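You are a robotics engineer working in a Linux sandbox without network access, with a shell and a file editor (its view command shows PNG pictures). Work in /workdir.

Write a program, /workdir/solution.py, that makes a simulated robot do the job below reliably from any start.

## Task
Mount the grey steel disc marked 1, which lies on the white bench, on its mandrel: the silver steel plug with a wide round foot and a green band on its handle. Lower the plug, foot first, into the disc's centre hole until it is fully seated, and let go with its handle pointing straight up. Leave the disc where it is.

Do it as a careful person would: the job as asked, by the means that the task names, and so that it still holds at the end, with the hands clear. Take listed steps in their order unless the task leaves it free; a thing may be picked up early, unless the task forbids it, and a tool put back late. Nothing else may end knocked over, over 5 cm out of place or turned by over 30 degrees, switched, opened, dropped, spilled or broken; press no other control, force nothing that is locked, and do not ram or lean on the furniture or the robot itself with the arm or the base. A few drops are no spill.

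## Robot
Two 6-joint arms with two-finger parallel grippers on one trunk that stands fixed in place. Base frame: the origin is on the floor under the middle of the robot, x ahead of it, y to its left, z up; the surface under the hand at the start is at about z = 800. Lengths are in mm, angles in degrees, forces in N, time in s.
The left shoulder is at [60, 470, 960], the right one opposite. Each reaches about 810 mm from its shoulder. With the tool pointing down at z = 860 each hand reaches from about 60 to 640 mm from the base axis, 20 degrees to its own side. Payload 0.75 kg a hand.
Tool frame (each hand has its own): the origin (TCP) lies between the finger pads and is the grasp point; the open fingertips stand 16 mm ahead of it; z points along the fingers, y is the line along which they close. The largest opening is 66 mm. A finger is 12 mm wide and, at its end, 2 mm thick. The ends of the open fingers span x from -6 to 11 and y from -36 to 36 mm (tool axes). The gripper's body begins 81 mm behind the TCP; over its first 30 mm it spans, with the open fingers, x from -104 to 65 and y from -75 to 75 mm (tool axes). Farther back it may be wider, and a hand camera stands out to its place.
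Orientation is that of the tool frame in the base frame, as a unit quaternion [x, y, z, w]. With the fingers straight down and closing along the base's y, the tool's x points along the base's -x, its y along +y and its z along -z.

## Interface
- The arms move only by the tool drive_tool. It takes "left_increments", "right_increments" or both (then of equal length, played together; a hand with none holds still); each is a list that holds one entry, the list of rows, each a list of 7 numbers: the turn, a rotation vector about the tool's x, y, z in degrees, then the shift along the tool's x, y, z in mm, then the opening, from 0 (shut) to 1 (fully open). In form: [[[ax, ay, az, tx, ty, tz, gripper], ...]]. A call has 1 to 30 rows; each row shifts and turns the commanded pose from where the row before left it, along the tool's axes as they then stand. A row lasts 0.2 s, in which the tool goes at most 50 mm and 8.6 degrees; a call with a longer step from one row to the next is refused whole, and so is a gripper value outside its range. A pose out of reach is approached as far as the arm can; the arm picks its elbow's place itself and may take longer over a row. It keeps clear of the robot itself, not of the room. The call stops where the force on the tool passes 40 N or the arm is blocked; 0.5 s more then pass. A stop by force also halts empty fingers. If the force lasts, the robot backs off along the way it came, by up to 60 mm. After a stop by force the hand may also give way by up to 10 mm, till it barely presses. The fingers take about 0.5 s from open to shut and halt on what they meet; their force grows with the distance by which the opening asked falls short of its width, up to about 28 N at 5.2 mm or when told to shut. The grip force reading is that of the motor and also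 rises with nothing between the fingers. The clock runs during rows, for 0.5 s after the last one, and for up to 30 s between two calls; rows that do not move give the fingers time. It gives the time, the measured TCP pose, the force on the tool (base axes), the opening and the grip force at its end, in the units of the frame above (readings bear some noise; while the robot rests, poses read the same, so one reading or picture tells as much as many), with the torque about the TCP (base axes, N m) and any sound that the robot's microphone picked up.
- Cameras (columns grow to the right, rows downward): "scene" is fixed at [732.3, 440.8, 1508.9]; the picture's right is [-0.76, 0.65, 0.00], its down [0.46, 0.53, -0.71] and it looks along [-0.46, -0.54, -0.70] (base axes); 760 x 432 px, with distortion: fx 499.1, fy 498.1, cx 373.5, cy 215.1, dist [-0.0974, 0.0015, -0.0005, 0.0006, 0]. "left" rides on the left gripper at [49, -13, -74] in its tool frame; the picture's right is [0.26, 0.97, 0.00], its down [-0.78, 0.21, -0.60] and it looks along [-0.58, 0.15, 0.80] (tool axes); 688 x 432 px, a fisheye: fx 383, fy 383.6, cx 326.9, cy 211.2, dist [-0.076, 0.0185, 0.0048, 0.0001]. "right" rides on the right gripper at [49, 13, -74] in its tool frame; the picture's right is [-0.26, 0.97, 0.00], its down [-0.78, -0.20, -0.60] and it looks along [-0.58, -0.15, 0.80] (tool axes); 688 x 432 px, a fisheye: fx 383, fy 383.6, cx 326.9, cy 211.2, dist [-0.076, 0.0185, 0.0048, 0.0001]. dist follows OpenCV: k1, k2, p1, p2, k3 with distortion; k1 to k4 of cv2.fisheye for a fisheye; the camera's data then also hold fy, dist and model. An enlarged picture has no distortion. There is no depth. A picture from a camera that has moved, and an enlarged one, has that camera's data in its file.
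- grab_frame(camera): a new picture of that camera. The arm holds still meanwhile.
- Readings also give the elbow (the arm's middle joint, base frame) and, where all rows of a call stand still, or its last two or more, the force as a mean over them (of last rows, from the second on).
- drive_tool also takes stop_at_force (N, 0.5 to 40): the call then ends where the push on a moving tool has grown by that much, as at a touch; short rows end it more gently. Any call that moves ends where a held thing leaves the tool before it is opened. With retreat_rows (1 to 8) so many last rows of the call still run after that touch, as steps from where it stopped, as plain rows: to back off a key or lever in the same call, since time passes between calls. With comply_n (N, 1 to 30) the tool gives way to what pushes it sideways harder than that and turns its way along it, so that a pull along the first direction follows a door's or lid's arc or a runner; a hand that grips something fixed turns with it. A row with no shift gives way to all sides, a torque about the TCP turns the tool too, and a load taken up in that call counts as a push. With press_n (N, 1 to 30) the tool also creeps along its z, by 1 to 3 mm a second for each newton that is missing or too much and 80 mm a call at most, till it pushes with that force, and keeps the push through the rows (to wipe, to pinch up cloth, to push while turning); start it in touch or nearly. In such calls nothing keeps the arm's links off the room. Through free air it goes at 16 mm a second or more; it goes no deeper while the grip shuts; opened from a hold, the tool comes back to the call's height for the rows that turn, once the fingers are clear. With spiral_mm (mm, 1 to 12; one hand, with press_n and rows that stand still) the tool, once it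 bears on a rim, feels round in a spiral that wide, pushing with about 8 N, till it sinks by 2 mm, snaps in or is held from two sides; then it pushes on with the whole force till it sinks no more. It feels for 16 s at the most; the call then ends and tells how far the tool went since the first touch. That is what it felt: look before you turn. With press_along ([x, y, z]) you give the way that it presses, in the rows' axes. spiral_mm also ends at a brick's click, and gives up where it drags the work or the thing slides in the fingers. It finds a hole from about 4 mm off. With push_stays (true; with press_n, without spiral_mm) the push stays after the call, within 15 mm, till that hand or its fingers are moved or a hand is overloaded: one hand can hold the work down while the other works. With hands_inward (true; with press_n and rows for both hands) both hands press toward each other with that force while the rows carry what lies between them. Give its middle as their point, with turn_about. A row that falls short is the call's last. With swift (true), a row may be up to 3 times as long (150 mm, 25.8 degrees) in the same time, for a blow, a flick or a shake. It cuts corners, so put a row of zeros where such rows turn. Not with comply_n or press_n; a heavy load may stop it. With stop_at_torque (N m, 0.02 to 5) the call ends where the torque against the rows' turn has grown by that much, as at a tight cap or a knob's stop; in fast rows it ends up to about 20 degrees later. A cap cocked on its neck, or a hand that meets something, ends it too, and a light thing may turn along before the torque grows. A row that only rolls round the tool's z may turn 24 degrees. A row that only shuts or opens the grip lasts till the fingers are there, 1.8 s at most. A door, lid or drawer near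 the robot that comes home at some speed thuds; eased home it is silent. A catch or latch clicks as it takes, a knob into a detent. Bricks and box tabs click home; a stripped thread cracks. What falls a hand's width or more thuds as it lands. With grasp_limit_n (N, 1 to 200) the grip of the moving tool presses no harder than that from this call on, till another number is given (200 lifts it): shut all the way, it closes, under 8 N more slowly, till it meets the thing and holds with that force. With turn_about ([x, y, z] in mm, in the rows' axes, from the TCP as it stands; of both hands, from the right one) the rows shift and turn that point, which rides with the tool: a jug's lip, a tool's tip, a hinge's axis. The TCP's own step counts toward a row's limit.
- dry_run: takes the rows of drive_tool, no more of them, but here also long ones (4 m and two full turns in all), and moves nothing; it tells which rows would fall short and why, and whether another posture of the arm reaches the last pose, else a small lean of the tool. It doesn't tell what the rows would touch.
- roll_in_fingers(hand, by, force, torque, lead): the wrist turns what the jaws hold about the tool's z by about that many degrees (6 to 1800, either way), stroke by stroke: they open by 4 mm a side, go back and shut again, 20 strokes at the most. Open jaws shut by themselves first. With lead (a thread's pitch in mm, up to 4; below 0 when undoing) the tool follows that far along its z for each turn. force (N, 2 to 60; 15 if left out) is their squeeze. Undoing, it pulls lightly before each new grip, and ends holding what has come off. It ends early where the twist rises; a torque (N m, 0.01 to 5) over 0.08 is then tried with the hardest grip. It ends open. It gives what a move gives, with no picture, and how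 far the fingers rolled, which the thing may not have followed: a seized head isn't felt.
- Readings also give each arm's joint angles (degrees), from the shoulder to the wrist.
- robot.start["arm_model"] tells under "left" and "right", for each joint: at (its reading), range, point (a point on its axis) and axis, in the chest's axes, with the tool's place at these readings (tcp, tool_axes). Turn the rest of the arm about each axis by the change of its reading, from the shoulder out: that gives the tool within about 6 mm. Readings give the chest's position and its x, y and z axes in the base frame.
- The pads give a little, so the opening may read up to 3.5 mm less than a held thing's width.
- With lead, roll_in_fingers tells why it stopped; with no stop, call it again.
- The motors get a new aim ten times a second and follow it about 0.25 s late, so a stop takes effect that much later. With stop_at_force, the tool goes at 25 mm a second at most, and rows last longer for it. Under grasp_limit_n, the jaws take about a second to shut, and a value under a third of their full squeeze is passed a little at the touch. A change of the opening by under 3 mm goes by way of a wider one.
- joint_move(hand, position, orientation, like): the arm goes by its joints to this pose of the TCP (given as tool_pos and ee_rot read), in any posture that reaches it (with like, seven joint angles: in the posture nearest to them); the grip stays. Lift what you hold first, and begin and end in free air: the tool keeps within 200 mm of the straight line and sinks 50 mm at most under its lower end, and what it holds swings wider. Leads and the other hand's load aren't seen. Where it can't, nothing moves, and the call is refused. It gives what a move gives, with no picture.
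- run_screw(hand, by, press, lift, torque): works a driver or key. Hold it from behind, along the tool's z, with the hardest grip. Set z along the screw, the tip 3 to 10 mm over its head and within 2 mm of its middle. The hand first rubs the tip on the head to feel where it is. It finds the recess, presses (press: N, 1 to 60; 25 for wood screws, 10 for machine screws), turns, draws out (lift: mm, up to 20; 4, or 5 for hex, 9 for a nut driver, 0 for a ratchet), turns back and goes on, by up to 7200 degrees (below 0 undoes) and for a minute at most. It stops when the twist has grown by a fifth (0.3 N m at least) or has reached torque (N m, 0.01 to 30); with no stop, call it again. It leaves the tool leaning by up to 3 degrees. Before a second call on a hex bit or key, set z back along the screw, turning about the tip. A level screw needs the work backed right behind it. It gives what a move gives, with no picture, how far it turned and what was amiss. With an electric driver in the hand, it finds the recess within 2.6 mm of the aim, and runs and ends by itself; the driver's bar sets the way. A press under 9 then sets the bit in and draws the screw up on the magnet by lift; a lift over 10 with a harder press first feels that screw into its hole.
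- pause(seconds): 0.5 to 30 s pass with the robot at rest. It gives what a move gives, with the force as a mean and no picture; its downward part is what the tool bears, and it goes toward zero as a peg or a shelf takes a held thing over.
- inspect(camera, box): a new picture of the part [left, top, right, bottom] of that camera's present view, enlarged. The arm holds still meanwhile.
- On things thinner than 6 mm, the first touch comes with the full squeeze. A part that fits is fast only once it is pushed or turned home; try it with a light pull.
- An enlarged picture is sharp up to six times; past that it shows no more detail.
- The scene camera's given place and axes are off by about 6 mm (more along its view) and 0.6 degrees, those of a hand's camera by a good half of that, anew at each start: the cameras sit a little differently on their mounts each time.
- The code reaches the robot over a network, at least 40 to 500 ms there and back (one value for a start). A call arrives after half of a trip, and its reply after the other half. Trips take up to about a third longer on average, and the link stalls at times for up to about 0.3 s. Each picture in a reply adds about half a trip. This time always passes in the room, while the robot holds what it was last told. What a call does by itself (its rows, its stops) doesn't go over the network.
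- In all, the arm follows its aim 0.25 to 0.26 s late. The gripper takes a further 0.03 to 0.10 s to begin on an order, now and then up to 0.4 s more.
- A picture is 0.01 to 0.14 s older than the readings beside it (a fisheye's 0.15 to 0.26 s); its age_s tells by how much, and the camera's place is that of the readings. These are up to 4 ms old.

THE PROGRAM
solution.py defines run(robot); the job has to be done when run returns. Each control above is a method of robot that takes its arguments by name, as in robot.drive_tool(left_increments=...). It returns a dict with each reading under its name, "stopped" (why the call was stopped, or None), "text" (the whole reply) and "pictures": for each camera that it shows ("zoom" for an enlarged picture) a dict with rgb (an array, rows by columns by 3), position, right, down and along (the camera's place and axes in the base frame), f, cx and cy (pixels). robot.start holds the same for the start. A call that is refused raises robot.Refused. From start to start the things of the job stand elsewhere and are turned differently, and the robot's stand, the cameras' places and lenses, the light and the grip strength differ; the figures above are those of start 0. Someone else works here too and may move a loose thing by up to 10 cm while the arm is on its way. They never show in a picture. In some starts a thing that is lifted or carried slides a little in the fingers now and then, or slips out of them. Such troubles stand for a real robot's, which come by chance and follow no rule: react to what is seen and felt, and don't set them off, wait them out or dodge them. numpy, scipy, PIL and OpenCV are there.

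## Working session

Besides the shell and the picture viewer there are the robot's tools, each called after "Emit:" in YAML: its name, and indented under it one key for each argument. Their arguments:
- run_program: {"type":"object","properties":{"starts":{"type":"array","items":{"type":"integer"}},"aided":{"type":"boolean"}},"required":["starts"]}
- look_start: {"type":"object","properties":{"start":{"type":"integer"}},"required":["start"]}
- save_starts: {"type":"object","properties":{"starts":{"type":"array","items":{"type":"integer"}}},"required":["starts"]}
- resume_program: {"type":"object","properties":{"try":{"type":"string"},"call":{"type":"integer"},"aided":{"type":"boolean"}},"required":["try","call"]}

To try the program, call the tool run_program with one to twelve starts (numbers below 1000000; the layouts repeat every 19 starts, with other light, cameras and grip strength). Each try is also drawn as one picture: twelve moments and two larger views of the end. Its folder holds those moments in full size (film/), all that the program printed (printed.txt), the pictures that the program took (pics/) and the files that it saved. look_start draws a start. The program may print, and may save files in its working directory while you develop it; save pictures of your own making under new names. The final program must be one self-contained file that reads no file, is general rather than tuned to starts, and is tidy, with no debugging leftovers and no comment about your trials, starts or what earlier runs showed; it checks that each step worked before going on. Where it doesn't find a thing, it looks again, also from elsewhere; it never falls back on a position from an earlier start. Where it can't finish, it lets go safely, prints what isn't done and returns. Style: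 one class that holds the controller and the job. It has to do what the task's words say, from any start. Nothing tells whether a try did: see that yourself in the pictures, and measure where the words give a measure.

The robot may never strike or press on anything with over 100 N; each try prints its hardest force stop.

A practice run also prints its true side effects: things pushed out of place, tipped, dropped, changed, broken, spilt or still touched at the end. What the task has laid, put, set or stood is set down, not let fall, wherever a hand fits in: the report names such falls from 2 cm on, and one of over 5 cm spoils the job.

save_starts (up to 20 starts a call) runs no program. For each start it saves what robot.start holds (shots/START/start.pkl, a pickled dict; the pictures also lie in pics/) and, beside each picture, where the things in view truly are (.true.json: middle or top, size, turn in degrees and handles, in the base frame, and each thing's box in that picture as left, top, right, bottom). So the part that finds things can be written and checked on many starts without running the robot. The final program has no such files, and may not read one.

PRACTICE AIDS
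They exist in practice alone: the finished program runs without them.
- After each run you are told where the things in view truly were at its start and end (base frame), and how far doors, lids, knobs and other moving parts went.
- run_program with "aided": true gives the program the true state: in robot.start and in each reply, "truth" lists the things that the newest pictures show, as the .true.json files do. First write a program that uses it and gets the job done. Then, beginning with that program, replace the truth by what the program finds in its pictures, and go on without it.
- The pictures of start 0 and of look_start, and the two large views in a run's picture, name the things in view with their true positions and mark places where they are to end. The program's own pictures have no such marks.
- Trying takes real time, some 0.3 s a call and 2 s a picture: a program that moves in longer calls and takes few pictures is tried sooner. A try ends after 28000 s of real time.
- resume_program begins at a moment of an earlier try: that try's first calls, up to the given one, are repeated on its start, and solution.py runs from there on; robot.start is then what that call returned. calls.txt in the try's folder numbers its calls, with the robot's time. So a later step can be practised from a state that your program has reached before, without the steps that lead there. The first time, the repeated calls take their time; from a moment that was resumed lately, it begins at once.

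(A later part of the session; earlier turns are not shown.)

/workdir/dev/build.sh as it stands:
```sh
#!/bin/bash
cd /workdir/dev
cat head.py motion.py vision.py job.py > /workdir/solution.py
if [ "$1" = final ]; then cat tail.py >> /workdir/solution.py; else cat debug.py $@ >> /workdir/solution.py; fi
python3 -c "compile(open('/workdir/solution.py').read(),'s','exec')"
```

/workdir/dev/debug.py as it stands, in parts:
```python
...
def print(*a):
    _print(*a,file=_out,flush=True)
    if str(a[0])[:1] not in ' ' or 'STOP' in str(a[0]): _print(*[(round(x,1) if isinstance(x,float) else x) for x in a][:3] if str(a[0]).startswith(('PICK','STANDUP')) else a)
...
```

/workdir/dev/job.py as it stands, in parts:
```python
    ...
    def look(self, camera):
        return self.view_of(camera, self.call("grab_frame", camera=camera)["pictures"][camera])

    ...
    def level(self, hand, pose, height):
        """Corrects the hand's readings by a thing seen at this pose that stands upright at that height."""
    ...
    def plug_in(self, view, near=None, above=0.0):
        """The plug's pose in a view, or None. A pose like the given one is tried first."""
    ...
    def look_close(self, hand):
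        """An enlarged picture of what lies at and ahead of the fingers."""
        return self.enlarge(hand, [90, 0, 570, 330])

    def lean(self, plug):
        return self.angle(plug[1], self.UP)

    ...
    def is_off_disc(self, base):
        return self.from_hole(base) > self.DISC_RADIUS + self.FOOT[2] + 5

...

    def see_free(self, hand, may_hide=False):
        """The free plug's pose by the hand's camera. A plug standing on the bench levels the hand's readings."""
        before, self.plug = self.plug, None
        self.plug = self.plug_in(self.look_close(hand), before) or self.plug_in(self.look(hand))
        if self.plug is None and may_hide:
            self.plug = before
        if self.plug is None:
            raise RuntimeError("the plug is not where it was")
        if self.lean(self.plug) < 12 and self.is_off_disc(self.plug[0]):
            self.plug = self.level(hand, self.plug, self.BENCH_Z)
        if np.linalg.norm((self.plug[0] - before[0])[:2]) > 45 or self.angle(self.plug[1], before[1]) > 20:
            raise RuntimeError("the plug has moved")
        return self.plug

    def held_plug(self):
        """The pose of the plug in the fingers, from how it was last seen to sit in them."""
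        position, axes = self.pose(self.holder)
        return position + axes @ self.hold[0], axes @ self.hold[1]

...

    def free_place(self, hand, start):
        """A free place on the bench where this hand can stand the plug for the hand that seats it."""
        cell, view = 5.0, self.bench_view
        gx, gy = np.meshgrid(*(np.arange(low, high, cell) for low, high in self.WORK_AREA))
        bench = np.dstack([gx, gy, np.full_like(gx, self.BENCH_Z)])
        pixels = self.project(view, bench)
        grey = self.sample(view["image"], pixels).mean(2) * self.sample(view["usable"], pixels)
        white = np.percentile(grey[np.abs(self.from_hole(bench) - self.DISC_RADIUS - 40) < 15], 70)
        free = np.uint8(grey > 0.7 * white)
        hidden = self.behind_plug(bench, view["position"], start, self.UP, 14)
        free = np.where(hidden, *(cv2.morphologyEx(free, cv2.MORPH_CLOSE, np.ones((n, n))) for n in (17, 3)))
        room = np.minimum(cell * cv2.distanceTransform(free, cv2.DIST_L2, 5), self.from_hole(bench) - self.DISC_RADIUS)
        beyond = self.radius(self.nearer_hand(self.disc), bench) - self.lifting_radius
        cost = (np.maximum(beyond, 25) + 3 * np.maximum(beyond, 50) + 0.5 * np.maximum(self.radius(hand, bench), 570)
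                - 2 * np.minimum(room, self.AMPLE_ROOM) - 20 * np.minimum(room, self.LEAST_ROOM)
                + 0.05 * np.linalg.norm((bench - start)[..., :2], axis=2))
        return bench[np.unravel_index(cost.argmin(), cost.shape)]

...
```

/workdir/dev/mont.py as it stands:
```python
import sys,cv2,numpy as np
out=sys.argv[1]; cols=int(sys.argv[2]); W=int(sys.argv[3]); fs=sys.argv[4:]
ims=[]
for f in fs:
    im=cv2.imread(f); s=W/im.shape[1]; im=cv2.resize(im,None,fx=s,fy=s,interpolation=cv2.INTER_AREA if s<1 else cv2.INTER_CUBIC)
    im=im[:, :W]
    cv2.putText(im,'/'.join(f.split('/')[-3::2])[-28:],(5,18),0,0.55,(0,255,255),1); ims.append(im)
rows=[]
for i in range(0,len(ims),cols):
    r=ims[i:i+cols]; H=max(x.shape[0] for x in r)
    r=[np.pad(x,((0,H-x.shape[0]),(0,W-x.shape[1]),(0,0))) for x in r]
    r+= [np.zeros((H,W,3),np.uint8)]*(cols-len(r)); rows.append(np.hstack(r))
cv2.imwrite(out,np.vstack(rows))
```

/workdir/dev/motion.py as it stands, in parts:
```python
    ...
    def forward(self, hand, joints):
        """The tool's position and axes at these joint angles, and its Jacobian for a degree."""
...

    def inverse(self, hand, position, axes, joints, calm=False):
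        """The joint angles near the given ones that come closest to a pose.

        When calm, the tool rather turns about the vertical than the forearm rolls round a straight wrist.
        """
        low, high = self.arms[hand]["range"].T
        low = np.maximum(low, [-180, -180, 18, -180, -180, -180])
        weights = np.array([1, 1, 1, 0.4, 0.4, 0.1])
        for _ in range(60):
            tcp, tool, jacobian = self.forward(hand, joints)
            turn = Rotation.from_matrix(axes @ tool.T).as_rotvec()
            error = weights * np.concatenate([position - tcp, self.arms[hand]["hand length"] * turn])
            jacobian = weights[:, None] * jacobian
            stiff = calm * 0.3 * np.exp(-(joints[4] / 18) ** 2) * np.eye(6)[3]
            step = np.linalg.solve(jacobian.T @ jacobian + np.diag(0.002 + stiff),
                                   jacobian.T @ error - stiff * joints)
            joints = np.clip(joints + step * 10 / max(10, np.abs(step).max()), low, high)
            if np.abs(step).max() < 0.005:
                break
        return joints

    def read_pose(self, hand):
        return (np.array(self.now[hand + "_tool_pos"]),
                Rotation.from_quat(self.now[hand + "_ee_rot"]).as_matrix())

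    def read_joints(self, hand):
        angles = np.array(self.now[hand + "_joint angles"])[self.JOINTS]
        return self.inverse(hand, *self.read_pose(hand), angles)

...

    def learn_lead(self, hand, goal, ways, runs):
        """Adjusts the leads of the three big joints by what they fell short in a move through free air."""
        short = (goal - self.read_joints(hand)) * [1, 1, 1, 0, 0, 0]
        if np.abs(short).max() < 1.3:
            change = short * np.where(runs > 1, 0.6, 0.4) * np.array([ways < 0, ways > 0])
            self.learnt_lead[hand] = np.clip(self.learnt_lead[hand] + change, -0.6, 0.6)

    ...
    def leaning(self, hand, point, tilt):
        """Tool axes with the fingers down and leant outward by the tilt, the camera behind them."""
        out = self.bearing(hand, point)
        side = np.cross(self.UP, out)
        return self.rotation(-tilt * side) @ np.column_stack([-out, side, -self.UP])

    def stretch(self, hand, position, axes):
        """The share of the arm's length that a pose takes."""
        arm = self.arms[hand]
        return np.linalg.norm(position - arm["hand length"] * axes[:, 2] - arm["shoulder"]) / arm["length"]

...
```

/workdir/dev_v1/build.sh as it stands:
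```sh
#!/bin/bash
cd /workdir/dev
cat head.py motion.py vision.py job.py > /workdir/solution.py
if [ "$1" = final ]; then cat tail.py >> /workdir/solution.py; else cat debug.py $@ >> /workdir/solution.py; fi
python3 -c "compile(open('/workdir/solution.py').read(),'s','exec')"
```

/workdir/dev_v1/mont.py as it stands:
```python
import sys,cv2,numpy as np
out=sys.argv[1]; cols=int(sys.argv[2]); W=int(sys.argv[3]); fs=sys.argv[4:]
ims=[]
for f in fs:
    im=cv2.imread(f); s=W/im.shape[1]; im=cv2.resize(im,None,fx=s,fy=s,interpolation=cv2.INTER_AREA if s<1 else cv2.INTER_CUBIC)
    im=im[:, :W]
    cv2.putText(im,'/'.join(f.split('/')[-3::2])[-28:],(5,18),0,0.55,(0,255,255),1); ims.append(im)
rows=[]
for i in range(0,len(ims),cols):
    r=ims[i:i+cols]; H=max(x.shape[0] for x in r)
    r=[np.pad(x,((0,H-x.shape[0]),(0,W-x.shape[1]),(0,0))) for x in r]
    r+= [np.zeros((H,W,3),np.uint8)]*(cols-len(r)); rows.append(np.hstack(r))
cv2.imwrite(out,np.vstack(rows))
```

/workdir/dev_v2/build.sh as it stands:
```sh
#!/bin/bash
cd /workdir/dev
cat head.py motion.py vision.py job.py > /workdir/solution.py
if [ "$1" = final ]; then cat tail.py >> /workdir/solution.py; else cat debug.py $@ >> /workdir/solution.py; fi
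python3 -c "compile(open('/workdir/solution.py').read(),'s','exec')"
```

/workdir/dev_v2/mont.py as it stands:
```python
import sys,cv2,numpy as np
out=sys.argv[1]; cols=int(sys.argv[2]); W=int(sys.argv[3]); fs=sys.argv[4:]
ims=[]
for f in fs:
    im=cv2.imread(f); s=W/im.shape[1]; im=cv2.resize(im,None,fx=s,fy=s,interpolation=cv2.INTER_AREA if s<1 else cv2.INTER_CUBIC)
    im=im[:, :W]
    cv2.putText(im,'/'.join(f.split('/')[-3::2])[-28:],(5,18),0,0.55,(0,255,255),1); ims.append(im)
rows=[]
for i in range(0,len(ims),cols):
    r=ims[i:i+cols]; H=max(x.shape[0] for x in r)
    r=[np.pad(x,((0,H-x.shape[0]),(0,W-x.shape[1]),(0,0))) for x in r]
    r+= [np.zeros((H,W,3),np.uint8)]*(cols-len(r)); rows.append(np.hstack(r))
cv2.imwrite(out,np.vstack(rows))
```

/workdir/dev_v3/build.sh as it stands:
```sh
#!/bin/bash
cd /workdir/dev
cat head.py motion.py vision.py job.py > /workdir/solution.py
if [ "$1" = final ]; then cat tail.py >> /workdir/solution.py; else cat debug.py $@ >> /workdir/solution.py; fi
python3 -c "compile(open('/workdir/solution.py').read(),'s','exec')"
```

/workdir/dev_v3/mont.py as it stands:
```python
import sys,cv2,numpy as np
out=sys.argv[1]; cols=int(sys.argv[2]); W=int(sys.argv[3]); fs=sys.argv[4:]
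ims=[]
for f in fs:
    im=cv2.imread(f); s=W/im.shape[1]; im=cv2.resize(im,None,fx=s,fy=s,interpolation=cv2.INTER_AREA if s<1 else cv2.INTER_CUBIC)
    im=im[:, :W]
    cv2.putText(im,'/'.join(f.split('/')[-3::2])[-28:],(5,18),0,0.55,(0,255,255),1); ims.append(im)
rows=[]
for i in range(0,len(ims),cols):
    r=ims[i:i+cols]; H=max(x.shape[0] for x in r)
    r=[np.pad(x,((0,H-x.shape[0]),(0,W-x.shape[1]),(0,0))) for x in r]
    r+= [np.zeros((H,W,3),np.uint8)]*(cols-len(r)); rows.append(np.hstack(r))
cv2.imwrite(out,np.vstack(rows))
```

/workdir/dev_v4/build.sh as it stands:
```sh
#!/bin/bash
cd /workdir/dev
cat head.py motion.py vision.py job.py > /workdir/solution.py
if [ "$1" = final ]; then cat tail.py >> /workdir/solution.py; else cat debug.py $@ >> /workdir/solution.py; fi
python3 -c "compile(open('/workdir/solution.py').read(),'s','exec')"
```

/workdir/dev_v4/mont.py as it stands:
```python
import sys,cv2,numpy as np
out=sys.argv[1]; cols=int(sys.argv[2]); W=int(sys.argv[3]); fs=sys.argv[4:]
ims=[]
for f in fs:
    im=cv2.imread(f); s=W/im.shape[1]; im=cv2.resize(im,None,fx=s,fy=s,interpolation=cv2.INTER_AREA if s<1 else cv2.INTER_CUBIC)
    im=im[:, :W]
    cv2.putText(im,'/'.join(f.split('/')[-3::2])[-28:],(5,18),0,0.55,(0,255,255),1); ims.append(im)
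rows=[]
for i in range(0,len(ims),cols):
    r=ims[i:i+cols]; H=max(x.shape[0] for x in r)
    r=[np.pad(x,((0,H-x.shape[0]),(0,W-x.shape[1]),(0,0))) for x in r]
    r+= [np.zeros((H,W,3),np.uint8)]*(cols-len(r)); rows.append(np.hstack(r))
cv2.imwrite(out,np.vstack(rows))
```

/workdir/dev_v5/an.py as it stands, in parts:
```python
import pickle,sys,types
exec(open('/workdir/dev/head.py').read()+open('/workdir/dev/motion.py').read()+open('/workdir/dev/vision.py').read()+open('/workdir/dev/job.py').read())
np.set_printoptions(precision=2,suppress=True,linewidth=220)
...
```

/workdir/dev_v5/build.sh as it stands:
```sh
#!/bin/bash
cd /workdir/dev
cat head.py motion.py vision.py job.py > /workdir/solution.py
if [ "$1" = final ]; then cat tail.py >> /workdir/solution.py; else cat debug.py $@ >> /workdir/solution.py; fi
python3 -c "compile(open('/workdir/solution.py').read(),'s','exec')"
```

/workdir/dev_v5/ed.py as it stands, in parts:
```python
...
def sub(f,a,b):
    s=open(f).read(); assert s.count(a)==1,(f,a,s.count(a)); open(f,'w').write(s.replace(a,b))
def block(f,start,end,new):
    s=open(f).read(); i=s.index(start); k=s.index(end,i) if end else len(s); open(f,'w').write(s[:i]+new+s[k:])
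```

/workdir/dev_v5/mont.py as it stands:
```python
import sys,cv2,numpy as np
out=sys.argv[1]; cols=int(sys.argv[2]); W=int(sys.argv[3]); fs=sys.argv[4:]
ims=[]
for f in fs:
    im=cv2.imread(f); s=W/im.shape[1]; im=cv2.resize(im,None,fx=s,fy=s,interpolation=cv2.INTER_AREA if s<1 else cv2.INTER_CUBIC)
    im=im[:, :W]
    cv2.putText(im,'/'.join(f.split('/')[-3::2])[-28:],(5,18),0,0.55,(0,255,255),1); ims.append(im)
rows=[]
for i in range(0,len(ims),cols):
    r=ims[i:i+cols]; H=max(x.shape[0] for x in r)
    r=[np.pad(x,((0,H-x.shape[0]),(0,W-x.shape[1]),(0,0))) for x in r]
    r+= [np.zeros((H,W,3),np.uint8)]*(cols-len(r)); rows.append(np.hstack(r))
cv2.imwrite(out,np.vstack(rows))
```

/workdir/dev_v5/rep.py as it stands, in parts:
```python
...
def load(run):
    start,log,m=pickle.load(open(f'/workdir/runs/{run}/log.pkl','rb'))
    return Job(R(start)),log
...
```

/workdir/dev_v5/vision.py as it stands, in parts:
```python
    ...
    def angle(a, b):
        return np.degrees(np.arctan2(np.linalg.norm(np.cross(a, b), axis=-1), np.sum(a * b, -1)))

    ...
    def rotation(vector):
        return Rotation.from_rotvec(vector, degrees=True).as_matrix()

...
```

Emit:
run_program:
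  starts: [0,17,10,3,5,7,11,15]
  aided: true

```text
start 0: the program ran to its end; ended at 203 s after 103 calls; force stops 0; side effects: none; picture: runs/021_start0/film.png
truly, at the start (base frame, mm): bore plug middle [528.0, -78.0, 857.0], turned -118.0 degrees; bore of disc one top [467.0, 187.0, 800.0], turned 102.0 degrees; steel disc middle [467.0, 187.0, 809.0], turned 135.0 degrees
truly, at the end (base frame, mm): bore plug middle [467.0, 187.0, 857.0], turned -33.0 degrees; bore of disc one top [467.0, 187.0, 800.0], turned 102.0 degrees; steel disc middle [467.0, 187.0, 809.0], turned 135.0 degrees; lot card middle [330.0, -680.0, 800.0]; ink pad middle [450.0, -690.0, 808.0], turned 0.0 degrees; demagnetiser switch middle [559.0, -661.0, 839.0], turned to 8.0 degrees (shut 8.0, open -8.0)
truly, parts that move: demagnetiser switch turns from 8 (shut) to -8 (open) degrees: 8 at the start, 8 to 8 on the way, 8 at the end
PICK right 25
HANDOVER
PICK left 26.4
TOPPLE 1 [1.  0.2 0. ]
Trouble: toppled.
STANDUP (array([543.1, 172. , 852.3]), array([ 0.9,  0.2, -0.4]))
PICK left 20.0
SEAT
The foot is 0.9 mm above the bottom, 0.8 mm off centre, leaning 0.3 degrees.
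Done: the plug is seated in the disc marked 1.

start 17: the program ran to its end; ended at 200 s after 95 calls; force stops 0; side effects: none; picture: runs/021_start17/film.png
truly, at the start (base frame, mm): bore plug middle [486.0, -51.0, 857.0], turned 73.0 degrees; bore of disc one top [382.0, 134.0, 800.0], turned 116.0 degrees; lot card middle [330.0, -680.0, 800.0]; ink pad middle [450.0, -690.0, 808.0], turned 0.0 degrees; lot card middle [330.0, -840.0, 801.0]; rubber stamp middle [430.0, -850.0, 837.0], turned -90.0 degrees; steel disc middle [382.0, 134.0, 809.0], turned 149.0 degrees; demagnetiser switch middle [559.0, -661.0, 839.0], turned to 8.0 degrees (shut 8.0, open -8.0); demagnetiser start key middle [559.0, -814.0, 840.0], slid to -0.0 (shut 0.0, open 4.0); demagnetiser middle [675.0, -746.0, 845.0], turned -90.0 degrees; press ram middle [532.0, -1050.0, 956.0], slid to 0.0 (shut 0.0, open 45.0)
truly, at the end (base frame, mm): bore plug middle [382.0, 134.0, 857.0], turned 100.0 degrees; bore of disc one top [382.0, 134.0, 800.0], turned 116.0 degrees; steel disc middle [382.0, 134.0, 809.0], turned 149.0 degrees; lot card middle [330.0, -680.0, 800.0]; ink pad middle [450.0, -690.0, 808.0], turned 0.0 degrees
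truly, parts that move: demagnetiser switch turns from 8 (shut) to -8 (open) degrees: 8 at the start, 8 to 8 on the way, 8 at the end; demagnetiser start key slides from 0 (shut) to 4 (open) mm: -0 at the start, -0 to -0 on the way, -0 at the end; press ram slides from 0 (shut) to 45 (open) mm: 0 at the start, 0 to 0 on the way, 0 at the end
PICK right 25
HANDOVER
PICK left 34.8
TOPPLE 0 [0.9 0.5 0. ]
Trouble: toppled.
STANDUP (array([381.9,   4.8, 835.6]), array([ 0.9,  0.5, -0.2]))
PICK left 36.6
SEAT
The foot is 0.8 mm above the bottom, 0.9 mm off centre, leaning 0.5 degrees.
Done: the plug is seated in the disc marked 1.

start 10: the program crashed; ended at 77 s after 42 calls; force stops 0; side effects: plug gauge is still touched; picture: runs/021_start10/film.png
truly, at the start (base frame, mm): bore plug middle [479.0, -217.0, 857.0], turned -111.0 degrees; bore of disc one top [509.0, 85.0, 800.0], turned -75.0 degrees; steel disc middle [509.0, 85.0, 809.0], turned -42.0 degrees
truly, at the end (base frame, mm): bore plug middle [485.0, 65.0, 876.0], turned -65.0 degrees; bore of disc one top [509.0, 85.0, 800.0], turned -75.0 degrees; steel disc middle [509.0, 85.0, 809.0], turned -42.0 degrees; lot card middle [330.0, -680.0, 800.0]; rusty disc middle [850.0, 42.0, 809.0], turned -157.0 degrees; ink pad middle [450.0, -690.0, 808.0], turned 0.0 degrees; demagnetiser switch middle [560.0, -661.0, 839.0], turned to 8.0 degrees (shut 8.0, open -8.0)
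truly, parts that move: demagnetiser switch turns from 8 (shut) to -8 (open) degrees: 8 at the start, 8 to 8 on the way, 8 at the end
PICK right 33.8
HANDOVER
PICK left 42.0
TOPPLE 1 [-1.   0.2  0. ]
SHORT ['left hand out of reach, approached as far as the arm can: row 13 (row 13: joint 2, 5 at its end (1 is at the shoulder); short by 23.0 mm and 7.0 degrees)']
Traceback (most recent call last):
  File "solution.py", line 1197, in run
    try: job.run()
         ~~~~~~~^^
  File "solution.py", line 1115, in run
    done, troubles = self.step(stuck=troubles >= 2), 0
                     ~~~~~~~~~^^^^^^^^^^^^^^^^^^^^^
  File "solution.py", line 1091, in step
    self.seat()
    ~~~~~~~~~^^
  File "solution.py", line 1216, in seat
    p=base-45*d; self.move(hand,np.array([*p[:2],980]),axes)
                 ~~~~~~~~~^^^^^^^^^^^^^^^^^^^^^^^^^^^^^^^^^^
  File "solution.py", line 1147, in move
    e=super().move(hand,position,axes,speed,touching)
  File "solution.py", line 203, in move
    self.learn_lead(hand, joints, ways, runs)
    ~~~~~~~~~~~~~~~^^^^^^^^^^^^^^^^^^^^^^^^^^
  File "solution.py", line 1153, in learn_lead
    q1=self.read_joints(hand); qc=self.inverse(hand,*self.command[hand],q1)
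                                  ~~~~~~~~~~~~^^^^^^^^^^^^^^^^^^^^^^^^^^^^^
TypeError: Value after * must be an iterable, not NoneType

start 3: the program ran to its end; ended at 174 s after 107 calls; force stops 0; side effects: none; picture: runs/021_start3/film.png
truly, at the start (base frame, mm): bore plug middle [452.0, -60.0, 857.0], turned -46.0 degrees; bore of disc one top [423.0, 244.0, 800.0], turned -162.0 degrees; steel disc middle [423.0, 244.0, 809.0], turned -129.0 degrees
truly, at the end (base frame, mm): bore plug middle [423.0, 244.0, 857.0], turned -1.0 degrees; bore of disc one top [423.0, 244.0, 800.0], turned -162.0 degrees; steel disc middle [423.0, 244.0, 809.0], turned -129.0 degrees; lot card middle [380.0, -630.0, 800.0]; ink pad middle [500.0, -640.0, 808.0], turned 0.0 degrees
truly, parts that move: demagnetiser switch turns from 8 (shut) to -8 (open) degrees: 8 at the start, 8 to 8 on the way, 8 at the end
PICK right 25
HANDOVER
PICK left 27.6
TOPPLE 1 [0.5 0.9 0. ]
Trouble: toppled.
STANDUP (array([423.1, 227.7, 826.9]), array([0.3, 0.9, 0. ]))
PICK left 20.0
SEAT
The foot is 0.5 mm above the bottom, 0.4 mm off centre, leaning 0.3 degrees.
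Done: the plug is seated in the disc marked 1.

start 5: the program crashed; ended at 79 s after 38 calls; force stops 0; side effects: none; picture: runs/021_start5/film.png
truly, at the start (base frame, mm): bore plug middle [595.0, -98.0, 857.0], turned 98.0 degrees; bore of disc one top [461.0, 95.0, 800.0], turned 108.0 degrees; lot card middle [380.0, -680.0, 800.0]; lot card middle [380.0, -840.0, 801.0]; steel disc middle [461.0, 95.0, 809.0], turned 142.0 degrees; rubber stamp middle [480.0, -850.0, 837.0], turned -90.0 degrees; ink pad middle [500.0, -690.0, 808.0], turned 0.0 degrees; demagnetiser switch middle [610.0, -661.0, 839.0], turned to 8.0 degrees (shut 8.0, open -8.0); demagnetiser start key middle [609.0, -814.0, 840.0], slid to -0.0 (shut 0.0, open 4.0); lot letter wheel middle [554.0, -1050.0, 926.0], turned to -60.0 degrees (shut -60.0, open 60.0); press ram middle [582.0, -1050.0, 956.0], slid to 0.0 (shut 0.0, open 45.0)
truly, at the end (base frame, mm): bore plug middle [380.0, -23.0, 857.0], turned 117.0 degrees; bore of disc one top [461.0, 95.0, 800.0], turned 108.0 degrees; steel disc middle [461.0, 95.0, 809.0], turned 142.0 degrees; lot card middle [380.0, -680.0, 800.0]
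truly, parts that move: demagnetiser switch turns from 8 (shut) to -8 (open) degrees: 8 at the start, 8 to 8 on the way, 8 at the end; demagnetiser start key slides from 0 (shut) to 4 (open) mm: -0 at the start, -0 to -0 on the way, -0 at the end; lot letter wheel turns from -60 (shut) to 60 (open) degrees: -60 at the start, -60 to -60 on the way, -60 at the end; press ram slides from 0 (shut) to 45 (open) mm: 0 at the start, 0 to 0 on the way, 0 at the end
PICK right 40
HANDOVER
PICK left 42.0
TOPPLE 0 [0.6 0.8 0. ]
Traceback (most recent call last):
  File "solution.py", line 1197, in run
    try: job.run()
         ~~~~~~~^^
  File "solution.py", line 1115, in run
    done, troubles = self.step(stuck=troubles >= 2), 0
                     ~~~~~~~~~^^^^^^^^^^^^^^^^^^^^^
  File "solution.py", line 1091, in step
    self.seat()
    ~~~~~~~~~^^
  File "solution.py", line 1216, in seat
    p=base-45*d; self.move(hand,np.array([*p[:2],980]),axes)
                 ~~~~~~~~~^^^^^^^^^^^^^^^^^^^^^^^^^^^^^^^^^^
  File "solution.py", line 1148, in move
    q1=self.read_joints(hand); qc=self.inverse(hand,*self.command[hand],q1)
                                  ~~~~~~~~~~~~^^^^^^^^^^^^^^^^^^^^^^^^^^^^^
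TypeError: Value after * must be an iterable, not NoneType

start 7: the program ran to its end; ended at 179 s after 89 calls; force stops 0; side effects: none; picture: runs/021_start7/film.png
truly, at the start (base frame, mm): bore plug middle [577.0, -106.0, 857.0], turned -52.0 degrees; bore of disc one top [395.0, 137.0, 800.0], turned -46.0 degrees; steel disc middle [395.0, 137.0, 809.0], turned -13.0 degrees; lot card middle [330.0, -680.0, 800.0]; lot card middle [330.0, -840.0, 801.0]; rubber stamp middle [430.0, -850.0, 837.0], turned -90.0 degrees; ink pad middle [450.0, -690.0, 808.0], turned 0.0 degrees; demagnetiser switch middle [559.0, -661.0, 839.0], turned to 8.0 degrees (shut 8.0, open -8.0); demagnetiser start key middle [559.0, -814.0, 840.0], slid to -0.0 (shut 0.0, open 4.0); lot letter wheel middle [503.0, -1050.0, 926.0], turned to -60.0 degrees (shut -60.0, open 60.0); press ram middle [532.0, -1050.0, 956.0], slid to 0.0 (shut 0.0, open 45.0); demagnetiser middle [675.0, -746.0, 845.0], turned -90.0 degrees
truly, at the end (base frame, mm): bore plug middle [438.0, 39.0, 831.0], turned 56.0 degrees; bore of disc one top [395.0, 137.0, 800.0], turned -46.0 degrees; steel disc middle [395.0, 137.0, 809.0], turned -13.0 degrees; lot card middle [330.0, -680.0, 800.0]; ink pad middle [450.0, -690.0, 808.0], turned 0.0 degrees
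truly, parts that move: demagnetiser switch turns from 8 (shut) to -8 (open) degrees: 8 at the start, 8 to 8 on the way, 8 at the end; demagnetiser start key slides from 0 (shut) to 4 (open) mm: -0 at the start, -0 to -0 on the way, -0 at the end; lot letter wheel turns from -60 (shut) to 60 (open) degrees: -60 at the start, -60 to -60 on the way, -60 at the end; press ram slides from 0 (shut) to 45 (open) mm: 0 at the start, 0 to 0 on the way, 0 at the end
PICK right 35
HANDOVER
PICK left 24.8
TOPPLE 1 [ 0.8 -0.6  0. ]
Trouble: toppled.
STANDUP (array([401.2, 109.9, 852.3]), array([ 0.6, -0.7, -0.4]))
Trouble: the plug has moved.
STANDUP (array([540.6, -57.7, 752. ]), array([-0.6,  0.5,  0.6]))
Trouble: the plug has moved.
STANDUP (array([402.1,  90.4, 849.9]), array([ 0.6, -0.7, -0.3]))
Trouble: the plug has moved.
STANDUP (array([539.5, -60.9, 750.6]), array([-0.6,  0.6,  0.6]))
Trouble: the plug has moved.
STANDUP (array([402.2,  90.3, 849.8]), array([ 0.6, -0.7, -0.3]))
Trouble: the plug has moved.
STANDUP (array([545.7, -59.1, 750.1]), array([-0.6,  0.5,  0.6]))
Trouble: the plug has moved.
STANDUP (array([402. ,  90.3, 848.9]), array([ 0.6, -0.7, -0.3]))
Trouble: the plug has moved.
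Not done: the plug is not seated in the disc marked 1.

start 11: the program ran to its end; ended at 191 s after 107 calls; force stops 0; side effects: none; picture: runs/021_start11/film.png
truly, at the start (base frame, mm): bore plug middle [560.0, -102.0, 857.0], turned 103.0 degrees; bore of disc one top [497.0, 179.0, 800.0], turned -103.0 degrees; rubber stamp middle [430.0, -750.0, 837.0], turned -90.0 degrees; lot card middle [330.0, -740.0, 801.0]; lot card middle [330.0, -580.0, 800.0]; ink pad middle [450.0, -590.0, 808.0], turned 0.0 degrees; lot letter wheel middle [503.0, -950.0, 926.0], turned to -60.0 degrees (shut -60.0, open 60.0); press ram middle [532.0, -950.0, 956.0], slid to 0.0 (shut 0.0, open 45.0); demagnetiser start key middle [559.0, -714.0, 840.0], slid to -0.0 (shut 0.0, open 4.0); steel disc middle [497.0, 179.0, 809.0], turned -70.0 degrees; press lever middle [533.0, -1008.0, 1189.0], turned to -0.0 degrees (shut 0.0, open 100.0); demagnetiser middle [675.0, -646.0, 845.0], turned -90.0 degrees
truly, at the end (base frame, mm): bore plug middle [497.0, 179.0, 857.0], turned 140.0 degrees; bore of disc one top [497.0, 179.0, 800.0], turned -103.0 degrees; lot card middle [330.0, -580.0, 800.0]; ink pad middle [450.0, -590.0, 808.0], turned 0.0 degrees; demagnetiser switch middle [559.0, -561.0, 839.0], turned to 8.0 degrees (shut 8.0, open -8.0); steel disc middle [497.0, 179.0, 809.0], turned -70.0 degrees; lot card middle [330.0, -740.0, 801.0]
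truly, parts that move: lot letter wheel turns from -60 (shut) to 60 (open) degrees: -60 at the start, -60 to -60 on the way, -60 at the end; press ram slides from 0 (shut) to 45 (open) mm: 0 at the start, 0 to 0 on the way, 0 at the end; demagnetiser start key slides from 0 (shut) to 4 (open) mm: -0 at the start, -0 to -0 on the way, -0 at the end; press lever turns from 0 (shut) to 100 (open) degrees: -0 at the start, -0 to -0 on the way, -0 at the end; demagnetiser switch turns from 8 (shut) to -8 (open) degrees: 8 at the start, 8 to 8 on the way, 8 at the end
PICK right 30
HANDOVER
PICK left 25.1
TOPPLE 1 [1.  0.2 0. ]
Trouble: toppled.
STANDUP (array([490.5, 177.3, 834.7]), array([0.8, 0.6, 0.1]))
PICK left 20.0
SEAT
The foot is 0.7 mm above the bottom, 0.5 mm off centre, leaning 0.3 degrees.
Done: the plug is seated in the disc marked 1.

start 15: the program ran to its end; ended at 204 s after 106 calls; force stops 0; side effects: none; picture: runs/021_start15/film.png
truly, at the start (base frame, mm): bore plug middle [581.0, 50.0, 857.0], turned -100.0 degrees; bore of disc one top [465.0, 289.0, 800.0], turned -19.0 degrees; lot card middle [380.0, -630.0, 800.0]; ink pad middle [500.0, -640.0, 808.0], turned 0.0 degrees; steel disc middle [465.0, 289.0, 809.0], turned 14.0 degrees; lot card middle [380.0, -790.0, 801.0]; rubber stamp middle [480.0, -800.0, 837.0], turned -90.0 degrees; demagnetiser switch middle [610.0, -611.0, 839.0], turned to 8.0 degrees (shut 8.0, open -8.0); demagnetiser start key middle [609.0, -764.0, 840.0], slid to -0.0 (shut 0.0, open 4.0); demagnetiser middle [725.0, -696.0, 845.0], turned -90.0 degrees; lot letter wheel middle [554.0, -1000.0, 926.0], turned to -60.0 degrees (shut -60.0, open 60.0); press ram middle [582.0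, -1000.0, 956.0], slid to 0.0 (shut 0.0, open 45.0)
truly, at the end (base frame, mm): bore plug middle [465.0, 289.0, 857.0], turned -124.0 degrees; bore of disc one top [465.0, 289.0, 800.0], turned -19.0 degrees; steel disc middle [465.0, 289.0, 809.0], turned 14.0 degrees; lot card middle [380.0, -630.0, 800.0]; ink pad middle [500.0, -640.0, 808.0], turned 0.0 degrees; demagnetiser switch middle [610.0, -611.0, 839.0], turned to 8.0 degrees (shut 8.0, open -8.0)
truly, parts that move: demagnetiser switch turns from 8 (shut) to -8 (open) degrees: 8 at the start, 8 to 8 on the way, 8 at the end; demagnetiser start key slides from 0 (shut) to 4 (open) mm: -0 at the start, -0 to -0 on the way, -0 at the end; lot letter wheel turns from -60 (shut) to 60 (open) degrees: -60 at the start, -60 to -60 on the way, -60 at the end; press ram slides from 0 (shut) to 45 (open) mm: 0 at the start, 0 to 0 on the way, 0 at the end
PICK left 45
HANDOVER
PICK left 24.7
TOPPLE 0 [ 0.9 -0.4  0. ]
Trouble: toppled.
STANDUP (array([530.7, 114.7, 835.9]), array([ 0.9, -0.3, -0.1]))
PICK left 23.9
SEAT
The foot is 0.4 mm above the bottom, 0.6 mm off centre, leaning 0.4 degrees.
Done: the plug is seated in the disc marked 1.
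```

```bash
cd /workdir; awk '/TOPPLE/{f=1} f' runs/021_start7/dbg.txt | sed -n 12,40p | cut -c1-230; python3 dev/mont.py /tmp/m.png 3 500 $(ls runs/021_start7/v*.jpg | tail -9 | head -6)
```

```text
 c49 t=83.9 mv l [333.9 146.2 926.8] d=54 err [0.4 1.2 0.5] [-0.  -0.1  0.1] lead [ 0.1  0.1 -0.1  0.2 -0.  -0.3] q3,5=105,54 F[2.5, -2.2, 8.2] w0.0 
 c50 t=87.2 mv l [420.4  86.7 916.8] d=106 err [ 0.2 -0.9 -1.8] [ 0.1 -0.1  0.1] lead [-0.2 -0.3 -0.8  0.3  0.2 -0.5] q3,5=77,63 F[-16.2, 15.2, -3.5] w0.0 T
 c51 t=89.5 mv l [420.6  85.8 980. ] d=65 err [-0.1 -0.3 -2.2] [0.2 0.2 0.2] lead [-0.1 -2.6 -0.9 -0.   0.  -0.1] q3,5=68,74 F[0.3, 0.5, -10.2] w0.0 
 c52 grip left 1.0 66.3 0.0 [420.8  84.9 980.3] twist [-3.4  1.9  1.6] -1.3
Trouble: toppled.
   plug v18_c55.jpg (array([401.2, 109.9, 852.3]), array([ 34.2, -40.6]), '153/0.79') bore=[438.0, 39.0, 831.0]/110 stee=[395.0, 137.0, 809.0]/0 cpu 0.5 
STANDUP (array([401.2, 109.9, 852.3]), array([ 0.6, -0.7, -0.4]))
 c56 t=98.2 mv l [383.2 128.1 960. ] d=62 err [ 1.3 -0.2  1.7] [0.1 0.1 0.2] lead [ 0.  -2.4  0.5  0.2 -0.7 -0.4] q3,5=98,50 F[14.2, -12.9, 1.6] w66.3 
   plug v19_c57.jpg (array([409.8,  73. , 850.4]), array([ 38.5, -37.6]), '103/0.74') bore=[438.0, 39.0, 831.0]/110 stee=[395.0, 137.0, 809.0]/0 cpu 0.1 
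 c58 t=102.2 mv l [445.7  37.9 881.1] d=135 err [ 0.5  1.5 -0.9] [0.1 0.3 0.5] lead [ 0.2 -0.1 -0.9 -0.2 -0.5  0.1] q3,5=84,35 F[-12.0, 14.0, 0.8] w66.3 
   plug v20_c59.jpg (array([540.6, -57.7, 752. ]), array([-35. ,  31.1]), '70/0.51') bore=[438.0, 39.0, 831.0]/110 stee=[395.0, 137.0, 809.0]/0 cpu 0.4 
Trouble: the plug has moved.
STANDUP (array([540.6, -57.7, 752. ]), array([-0.6,  0.5,  0.6]))
 c60 t=105.6 mv l [446.2  39.4 980. ] d=100 err [ 0.4 -1.2  2.4] [-0.4  0.1 -0.2] lead [ 0.2 -2.9 -0.5 -0.7 -0.2  0.8] q3,5=73,51 F[-0.5, 1.1, -10.1] w66.3 
 c61 t=108.9 mv l [ 299.7  390.  1070.1] d=391 err [ 0.3 -2.8 -0.3] [ 0.   0.  -0.5] lead [-0.6 -1.6  0.5 -0.1  0.2 -0.3] q3,5=109,90 F[14.0, -4.8, 5.0] w66.3 
 c62 t=112.8 mv r [414.5  11.7 960. ] d=433 err [-0.1  0.3  2.2] [-0.  -0.  -0.1] lead [ 0.1 -0.4 -0.3  0.  -0.4  0. ] q3,5=44,79 F[-17.7, -23.4, -7.0] w65.2 
   plug v21_c63.jpg (array([402.1,  90.4, 849.9]), array([ 36.8, -39.1]), '132/0.71') bore=[438.0, 39.0, 831.0]/110 stee=[395.0, 137.0, 809.0]/0 cpu 0.4 
Trouble: the plug has moved.
STANDUP (array([402.1,  90.4, 849.9]), array([ 0.6, -0.7, -0.3]))
 c64 t=117.6 mv r [ 299.5 -390.  1070.1] d=432 err [-0.9 -0.8 -2.2] [ 0.1  0.5 -0.2] lead [ 0.1 -1.3 -0.1 -0.3  0.1 -0.2] q3,5=110,90 F[12.1, 5.9, 3.8] w65.2 
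 c65 t=120.8 mv l [385.7 108.9 960. ] d=312 err [-1.1 -0.1 -4.1] [ 0.5  0.5 -0.1] lead [ 0.  -0.5 -0.6  0.1 -0.4 -0.3] q3,5=95,51 F[-11.5, 13.3, -2.5] w66.3 
   plug v22_c66.jpg (array([406.6,  74. , 849.9]), array([ 38.7, -38. ]), '102/0.70') bore=[438.0, 39.0, 831.0]/110 stee=[395.0, 137.0, 809.0]/0 cpu 0.6 
 c67 t=125.1 mv l [443.   38.3 882.5] d=117 err [-1.   1.9  0.6] [0.3 0.6 0.3] lead [ 0.2 -0.2 -0.6 -0.4 -1.1  0.3] q3,5=84,35 F[-12.0, 14.2, 1.6] w66.3 
   plug v23_c68.jpg None bore=[438.0, 39.0, 831.0]/110 stee=[395.0, 137.0, 809.0]/0 cpu 0.5 [(52, 0.34), (67, 0.49)]
   plug v24_c69.jpg (array([539.5, -60.9, 750.6]), array([-33.8,  32.4]), '73/0.53') bore=[438.0, 39.0, 831.0]/110 stee=[395.0, 137.0, 809.0]/0 cpu 0.5 
Trouble: the plug has moved.
STANDUP (array([539.5, -60.9, 750.6]), array([-0.6,  0.6,  0.6]))
 c70 t=129.4 mv l [442.   40.2 980. ] d=97 err [-0.5  0.4  0.6] [-0.3  0.   0.2] lead [-0.1 -2.7 -1.  -0.2  0.4  0.1] q3,5=75,51 F[-1.2, 0.1, -9.4] w66.3 
 c71 t=132.7 mv l [ 299.7  390.  1070.1] d=388 err [ 0.1  0.9 -2.4] [0.  0.1 0.1] lead [-0.1 -1.4  0.  -0.1  0.4 -0.1] q3,5=110,90 F[13.3, -5.7, 5.2] w66.3 
```

View /tmp/m.png

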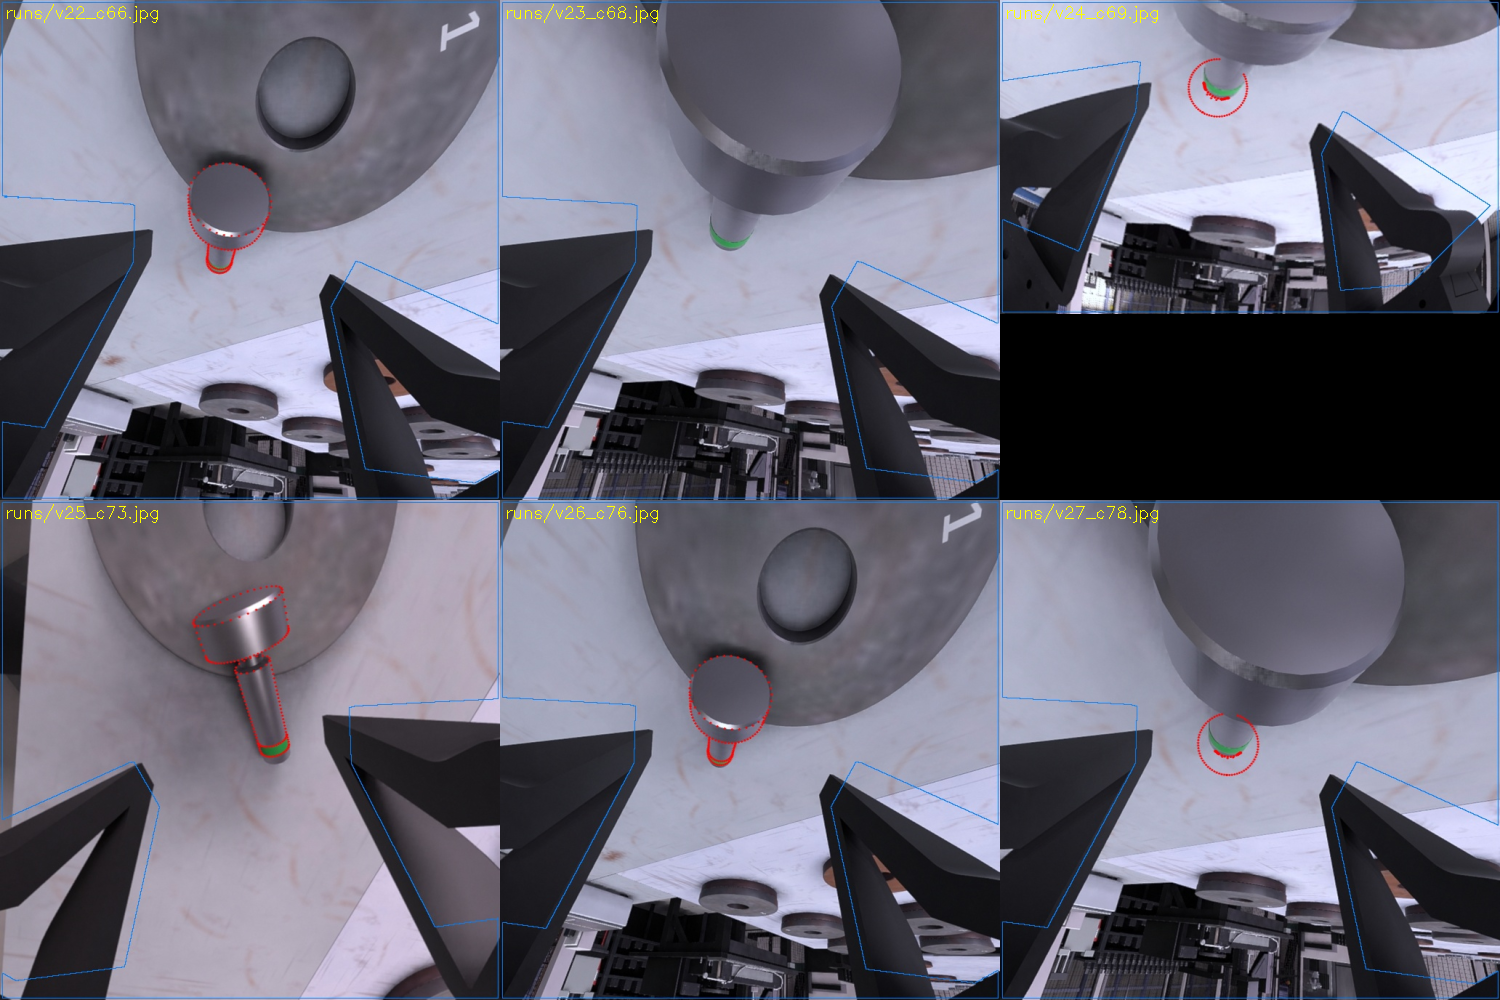

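```bash
cd /workdir/dev; cat > ikt.py <<'E'
from rep import *
j,log=load('020_start10')
ctl,k,r,prev=log[43]; j.now.update(prev)
for goal,tilt in (([538.7,60.7,980],10),([600,0,980],10),([700,0,900],40),([480,100,900],20),([150,400,900],40)):
    goal=np.array(goal,float); axes=j.leaning('left',goal,tilt)
    q=j.read_joints('left'); p0,a0=j.read_pose('left'); turn=Rotation.from_matrix(a0.T@axes).as_rotvec(degrees=True)
    for s in np.linspace(0,1,12)[1:]:
        q=j.inverse('left',p0+s*(goal-p0),a0@j.rotation(s*turn),q,True)
    p,a,_=j.forward('left',q); print(goal,tilt,round(j.stretch('left',goal,axes),2),p-goal,Rotation.from_matrix(a@axes.T).as_rotvec(degrees=True),q)
E
python3 ikt.py
cat > p9.py <<'E'
from ed import *
sub('motion.py' if 'def inverse' in open('/workdir/dev/motion.py').read() else 'head.py','''            step = np.linalg.solve(jacobian.T @ jacobian + np.diag(0.002 + stiff),
                                   jacobian.T @ error - stiff * joints)
''','''            at_end = (joints <= low) | (joints >= high)
            step = np.linalg.solve(jacobian.T @ jacobian + np.diag(0.002 + stiff + 1000 * at_end),
                                   jacobian.T @ error - stiff * joints)
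''')
block('job.py','    def see_free(','    def held_plug(','''    def see_free(self, hand, may_hide=False):
        """The free plug's pose by the hand's camera. A plug standing on the bench levels the hand's readings."""
        before, self.plug = self.plug, None
        plug = self.plug_in(self.look_close(hand), before) or self.plug_in(self.look(hand))
        if plug and self.lean(plug) < 12 and self.is_off_disc(plug[0]):
            plug = self.level(hand, plug, self.BENCH_Z)
        there = plug and np.linalg.norm((plug[0] - before[0])[:2]) < 45 and self.angle(plug[1], before[1]) < 20
        self.plug = before if may_hide and not there else plug
        if not there and not may_hide:
            raise RuntimeError("the plug is not where it was")
        return self.plug

''')
sub('debug.py','''qc=self.inverse(hand,*self.command[hand],q1)
        er=''','''qc=self.inverse(hand,*(self.command[hand] or self.read_pose(hand)),q1)
        er=''')
block('debug.py','    def learn_lead','    def free_place','')
E
python3 p9.py; python3 ikt.py
```

```text
[538.7  60.7 980. ] 10 1.05 [-105.8   90.5 -128.4] [28.6 33.4 -0. ] [ 40.5  70.   18.   -0.  126.   -0. ]
[600.   0. 980.] 10 1.18 [-170.4  147.5 -128.4] [28.7 33.3  0.2] [ 41.   70.   18.    0.3 126.    0.3]
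[700.   0. 900.] 40 1.11 [-244.5  179.7  -48.4] [44.  59.4 -0.1] [ 36.4  70.   18.   -0.3 126.   -0.2]
[480. 100. 900.] 20 0.84 [-0.  0. -0.] [-0.  0. -0.] [41.4 31.5 77.4 -0.  51.1 -0. ]
[150. 400. 900.] 40 0.16 [0. 0. 0.] [-0.  0. -0.] [ 37.7 -97.7 173.4   0.1  64.3  -0.3]
[538.7  60.7 980. ] 10 1.05 [-2.8  2.4 -1.4] [-4.6 -5.4 -0. ] [40.5 55.2 18.  -0.  89.8 -0.1]
[600.   0. 980.] 10 1.18 [-11.3   9.8  -1.3] [-17.8 -21.4   2.1] [41.5 58.5 18.  -1.8 65.8  2.7]
[700.   0. 900.] 40 1.11 [-15.9  11.6   4.1] [-11.9 -15.5  -2.2] [35.7 70.  20.3  4.9 30.4 -5.7]
[480. 100. 900.] 20 0.84 [-0.  0. -0.] [-0.  0. -0.] [41.4 31.5 77.4 -0.  51.1 -0. ]
[150. 400. 900.] 40 0.16 [0. 0. 0.] [-0.  0. -0.] [ 37.7 -97.7 173.4   0.1  64.3  -0.3]
```

```bash
cd /workdir/dev; cat > exp7.py <<'E'

class Exp(Dev):
    shifted=set()
    def shift(self,what):
        if what in self.shifted: return np.zeros(3)
        self.shifted.add(what)
        rng=np.random.default_rng(int(abs(self.robot.start['left_tool_pos'][0])*10)+SEED+len(what))
        phi=rng.uniform(0,2*np.pi); d=100*np.array([np.cos(phi),np.sin(phi),0]); print('SHIFT',what,d); return d
    def find_disc(self):
        super().find_disc(); self.disc=self.disc+self.shift('the disc')
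    def find_plug(self):
        super().find_plug(); self.plug=(self.plug[0]+self.shift('plug'),self.plug[1])
Dev=Exp
SEED=0
E
./build.sh exp7.py
```

```text
(no output)
```

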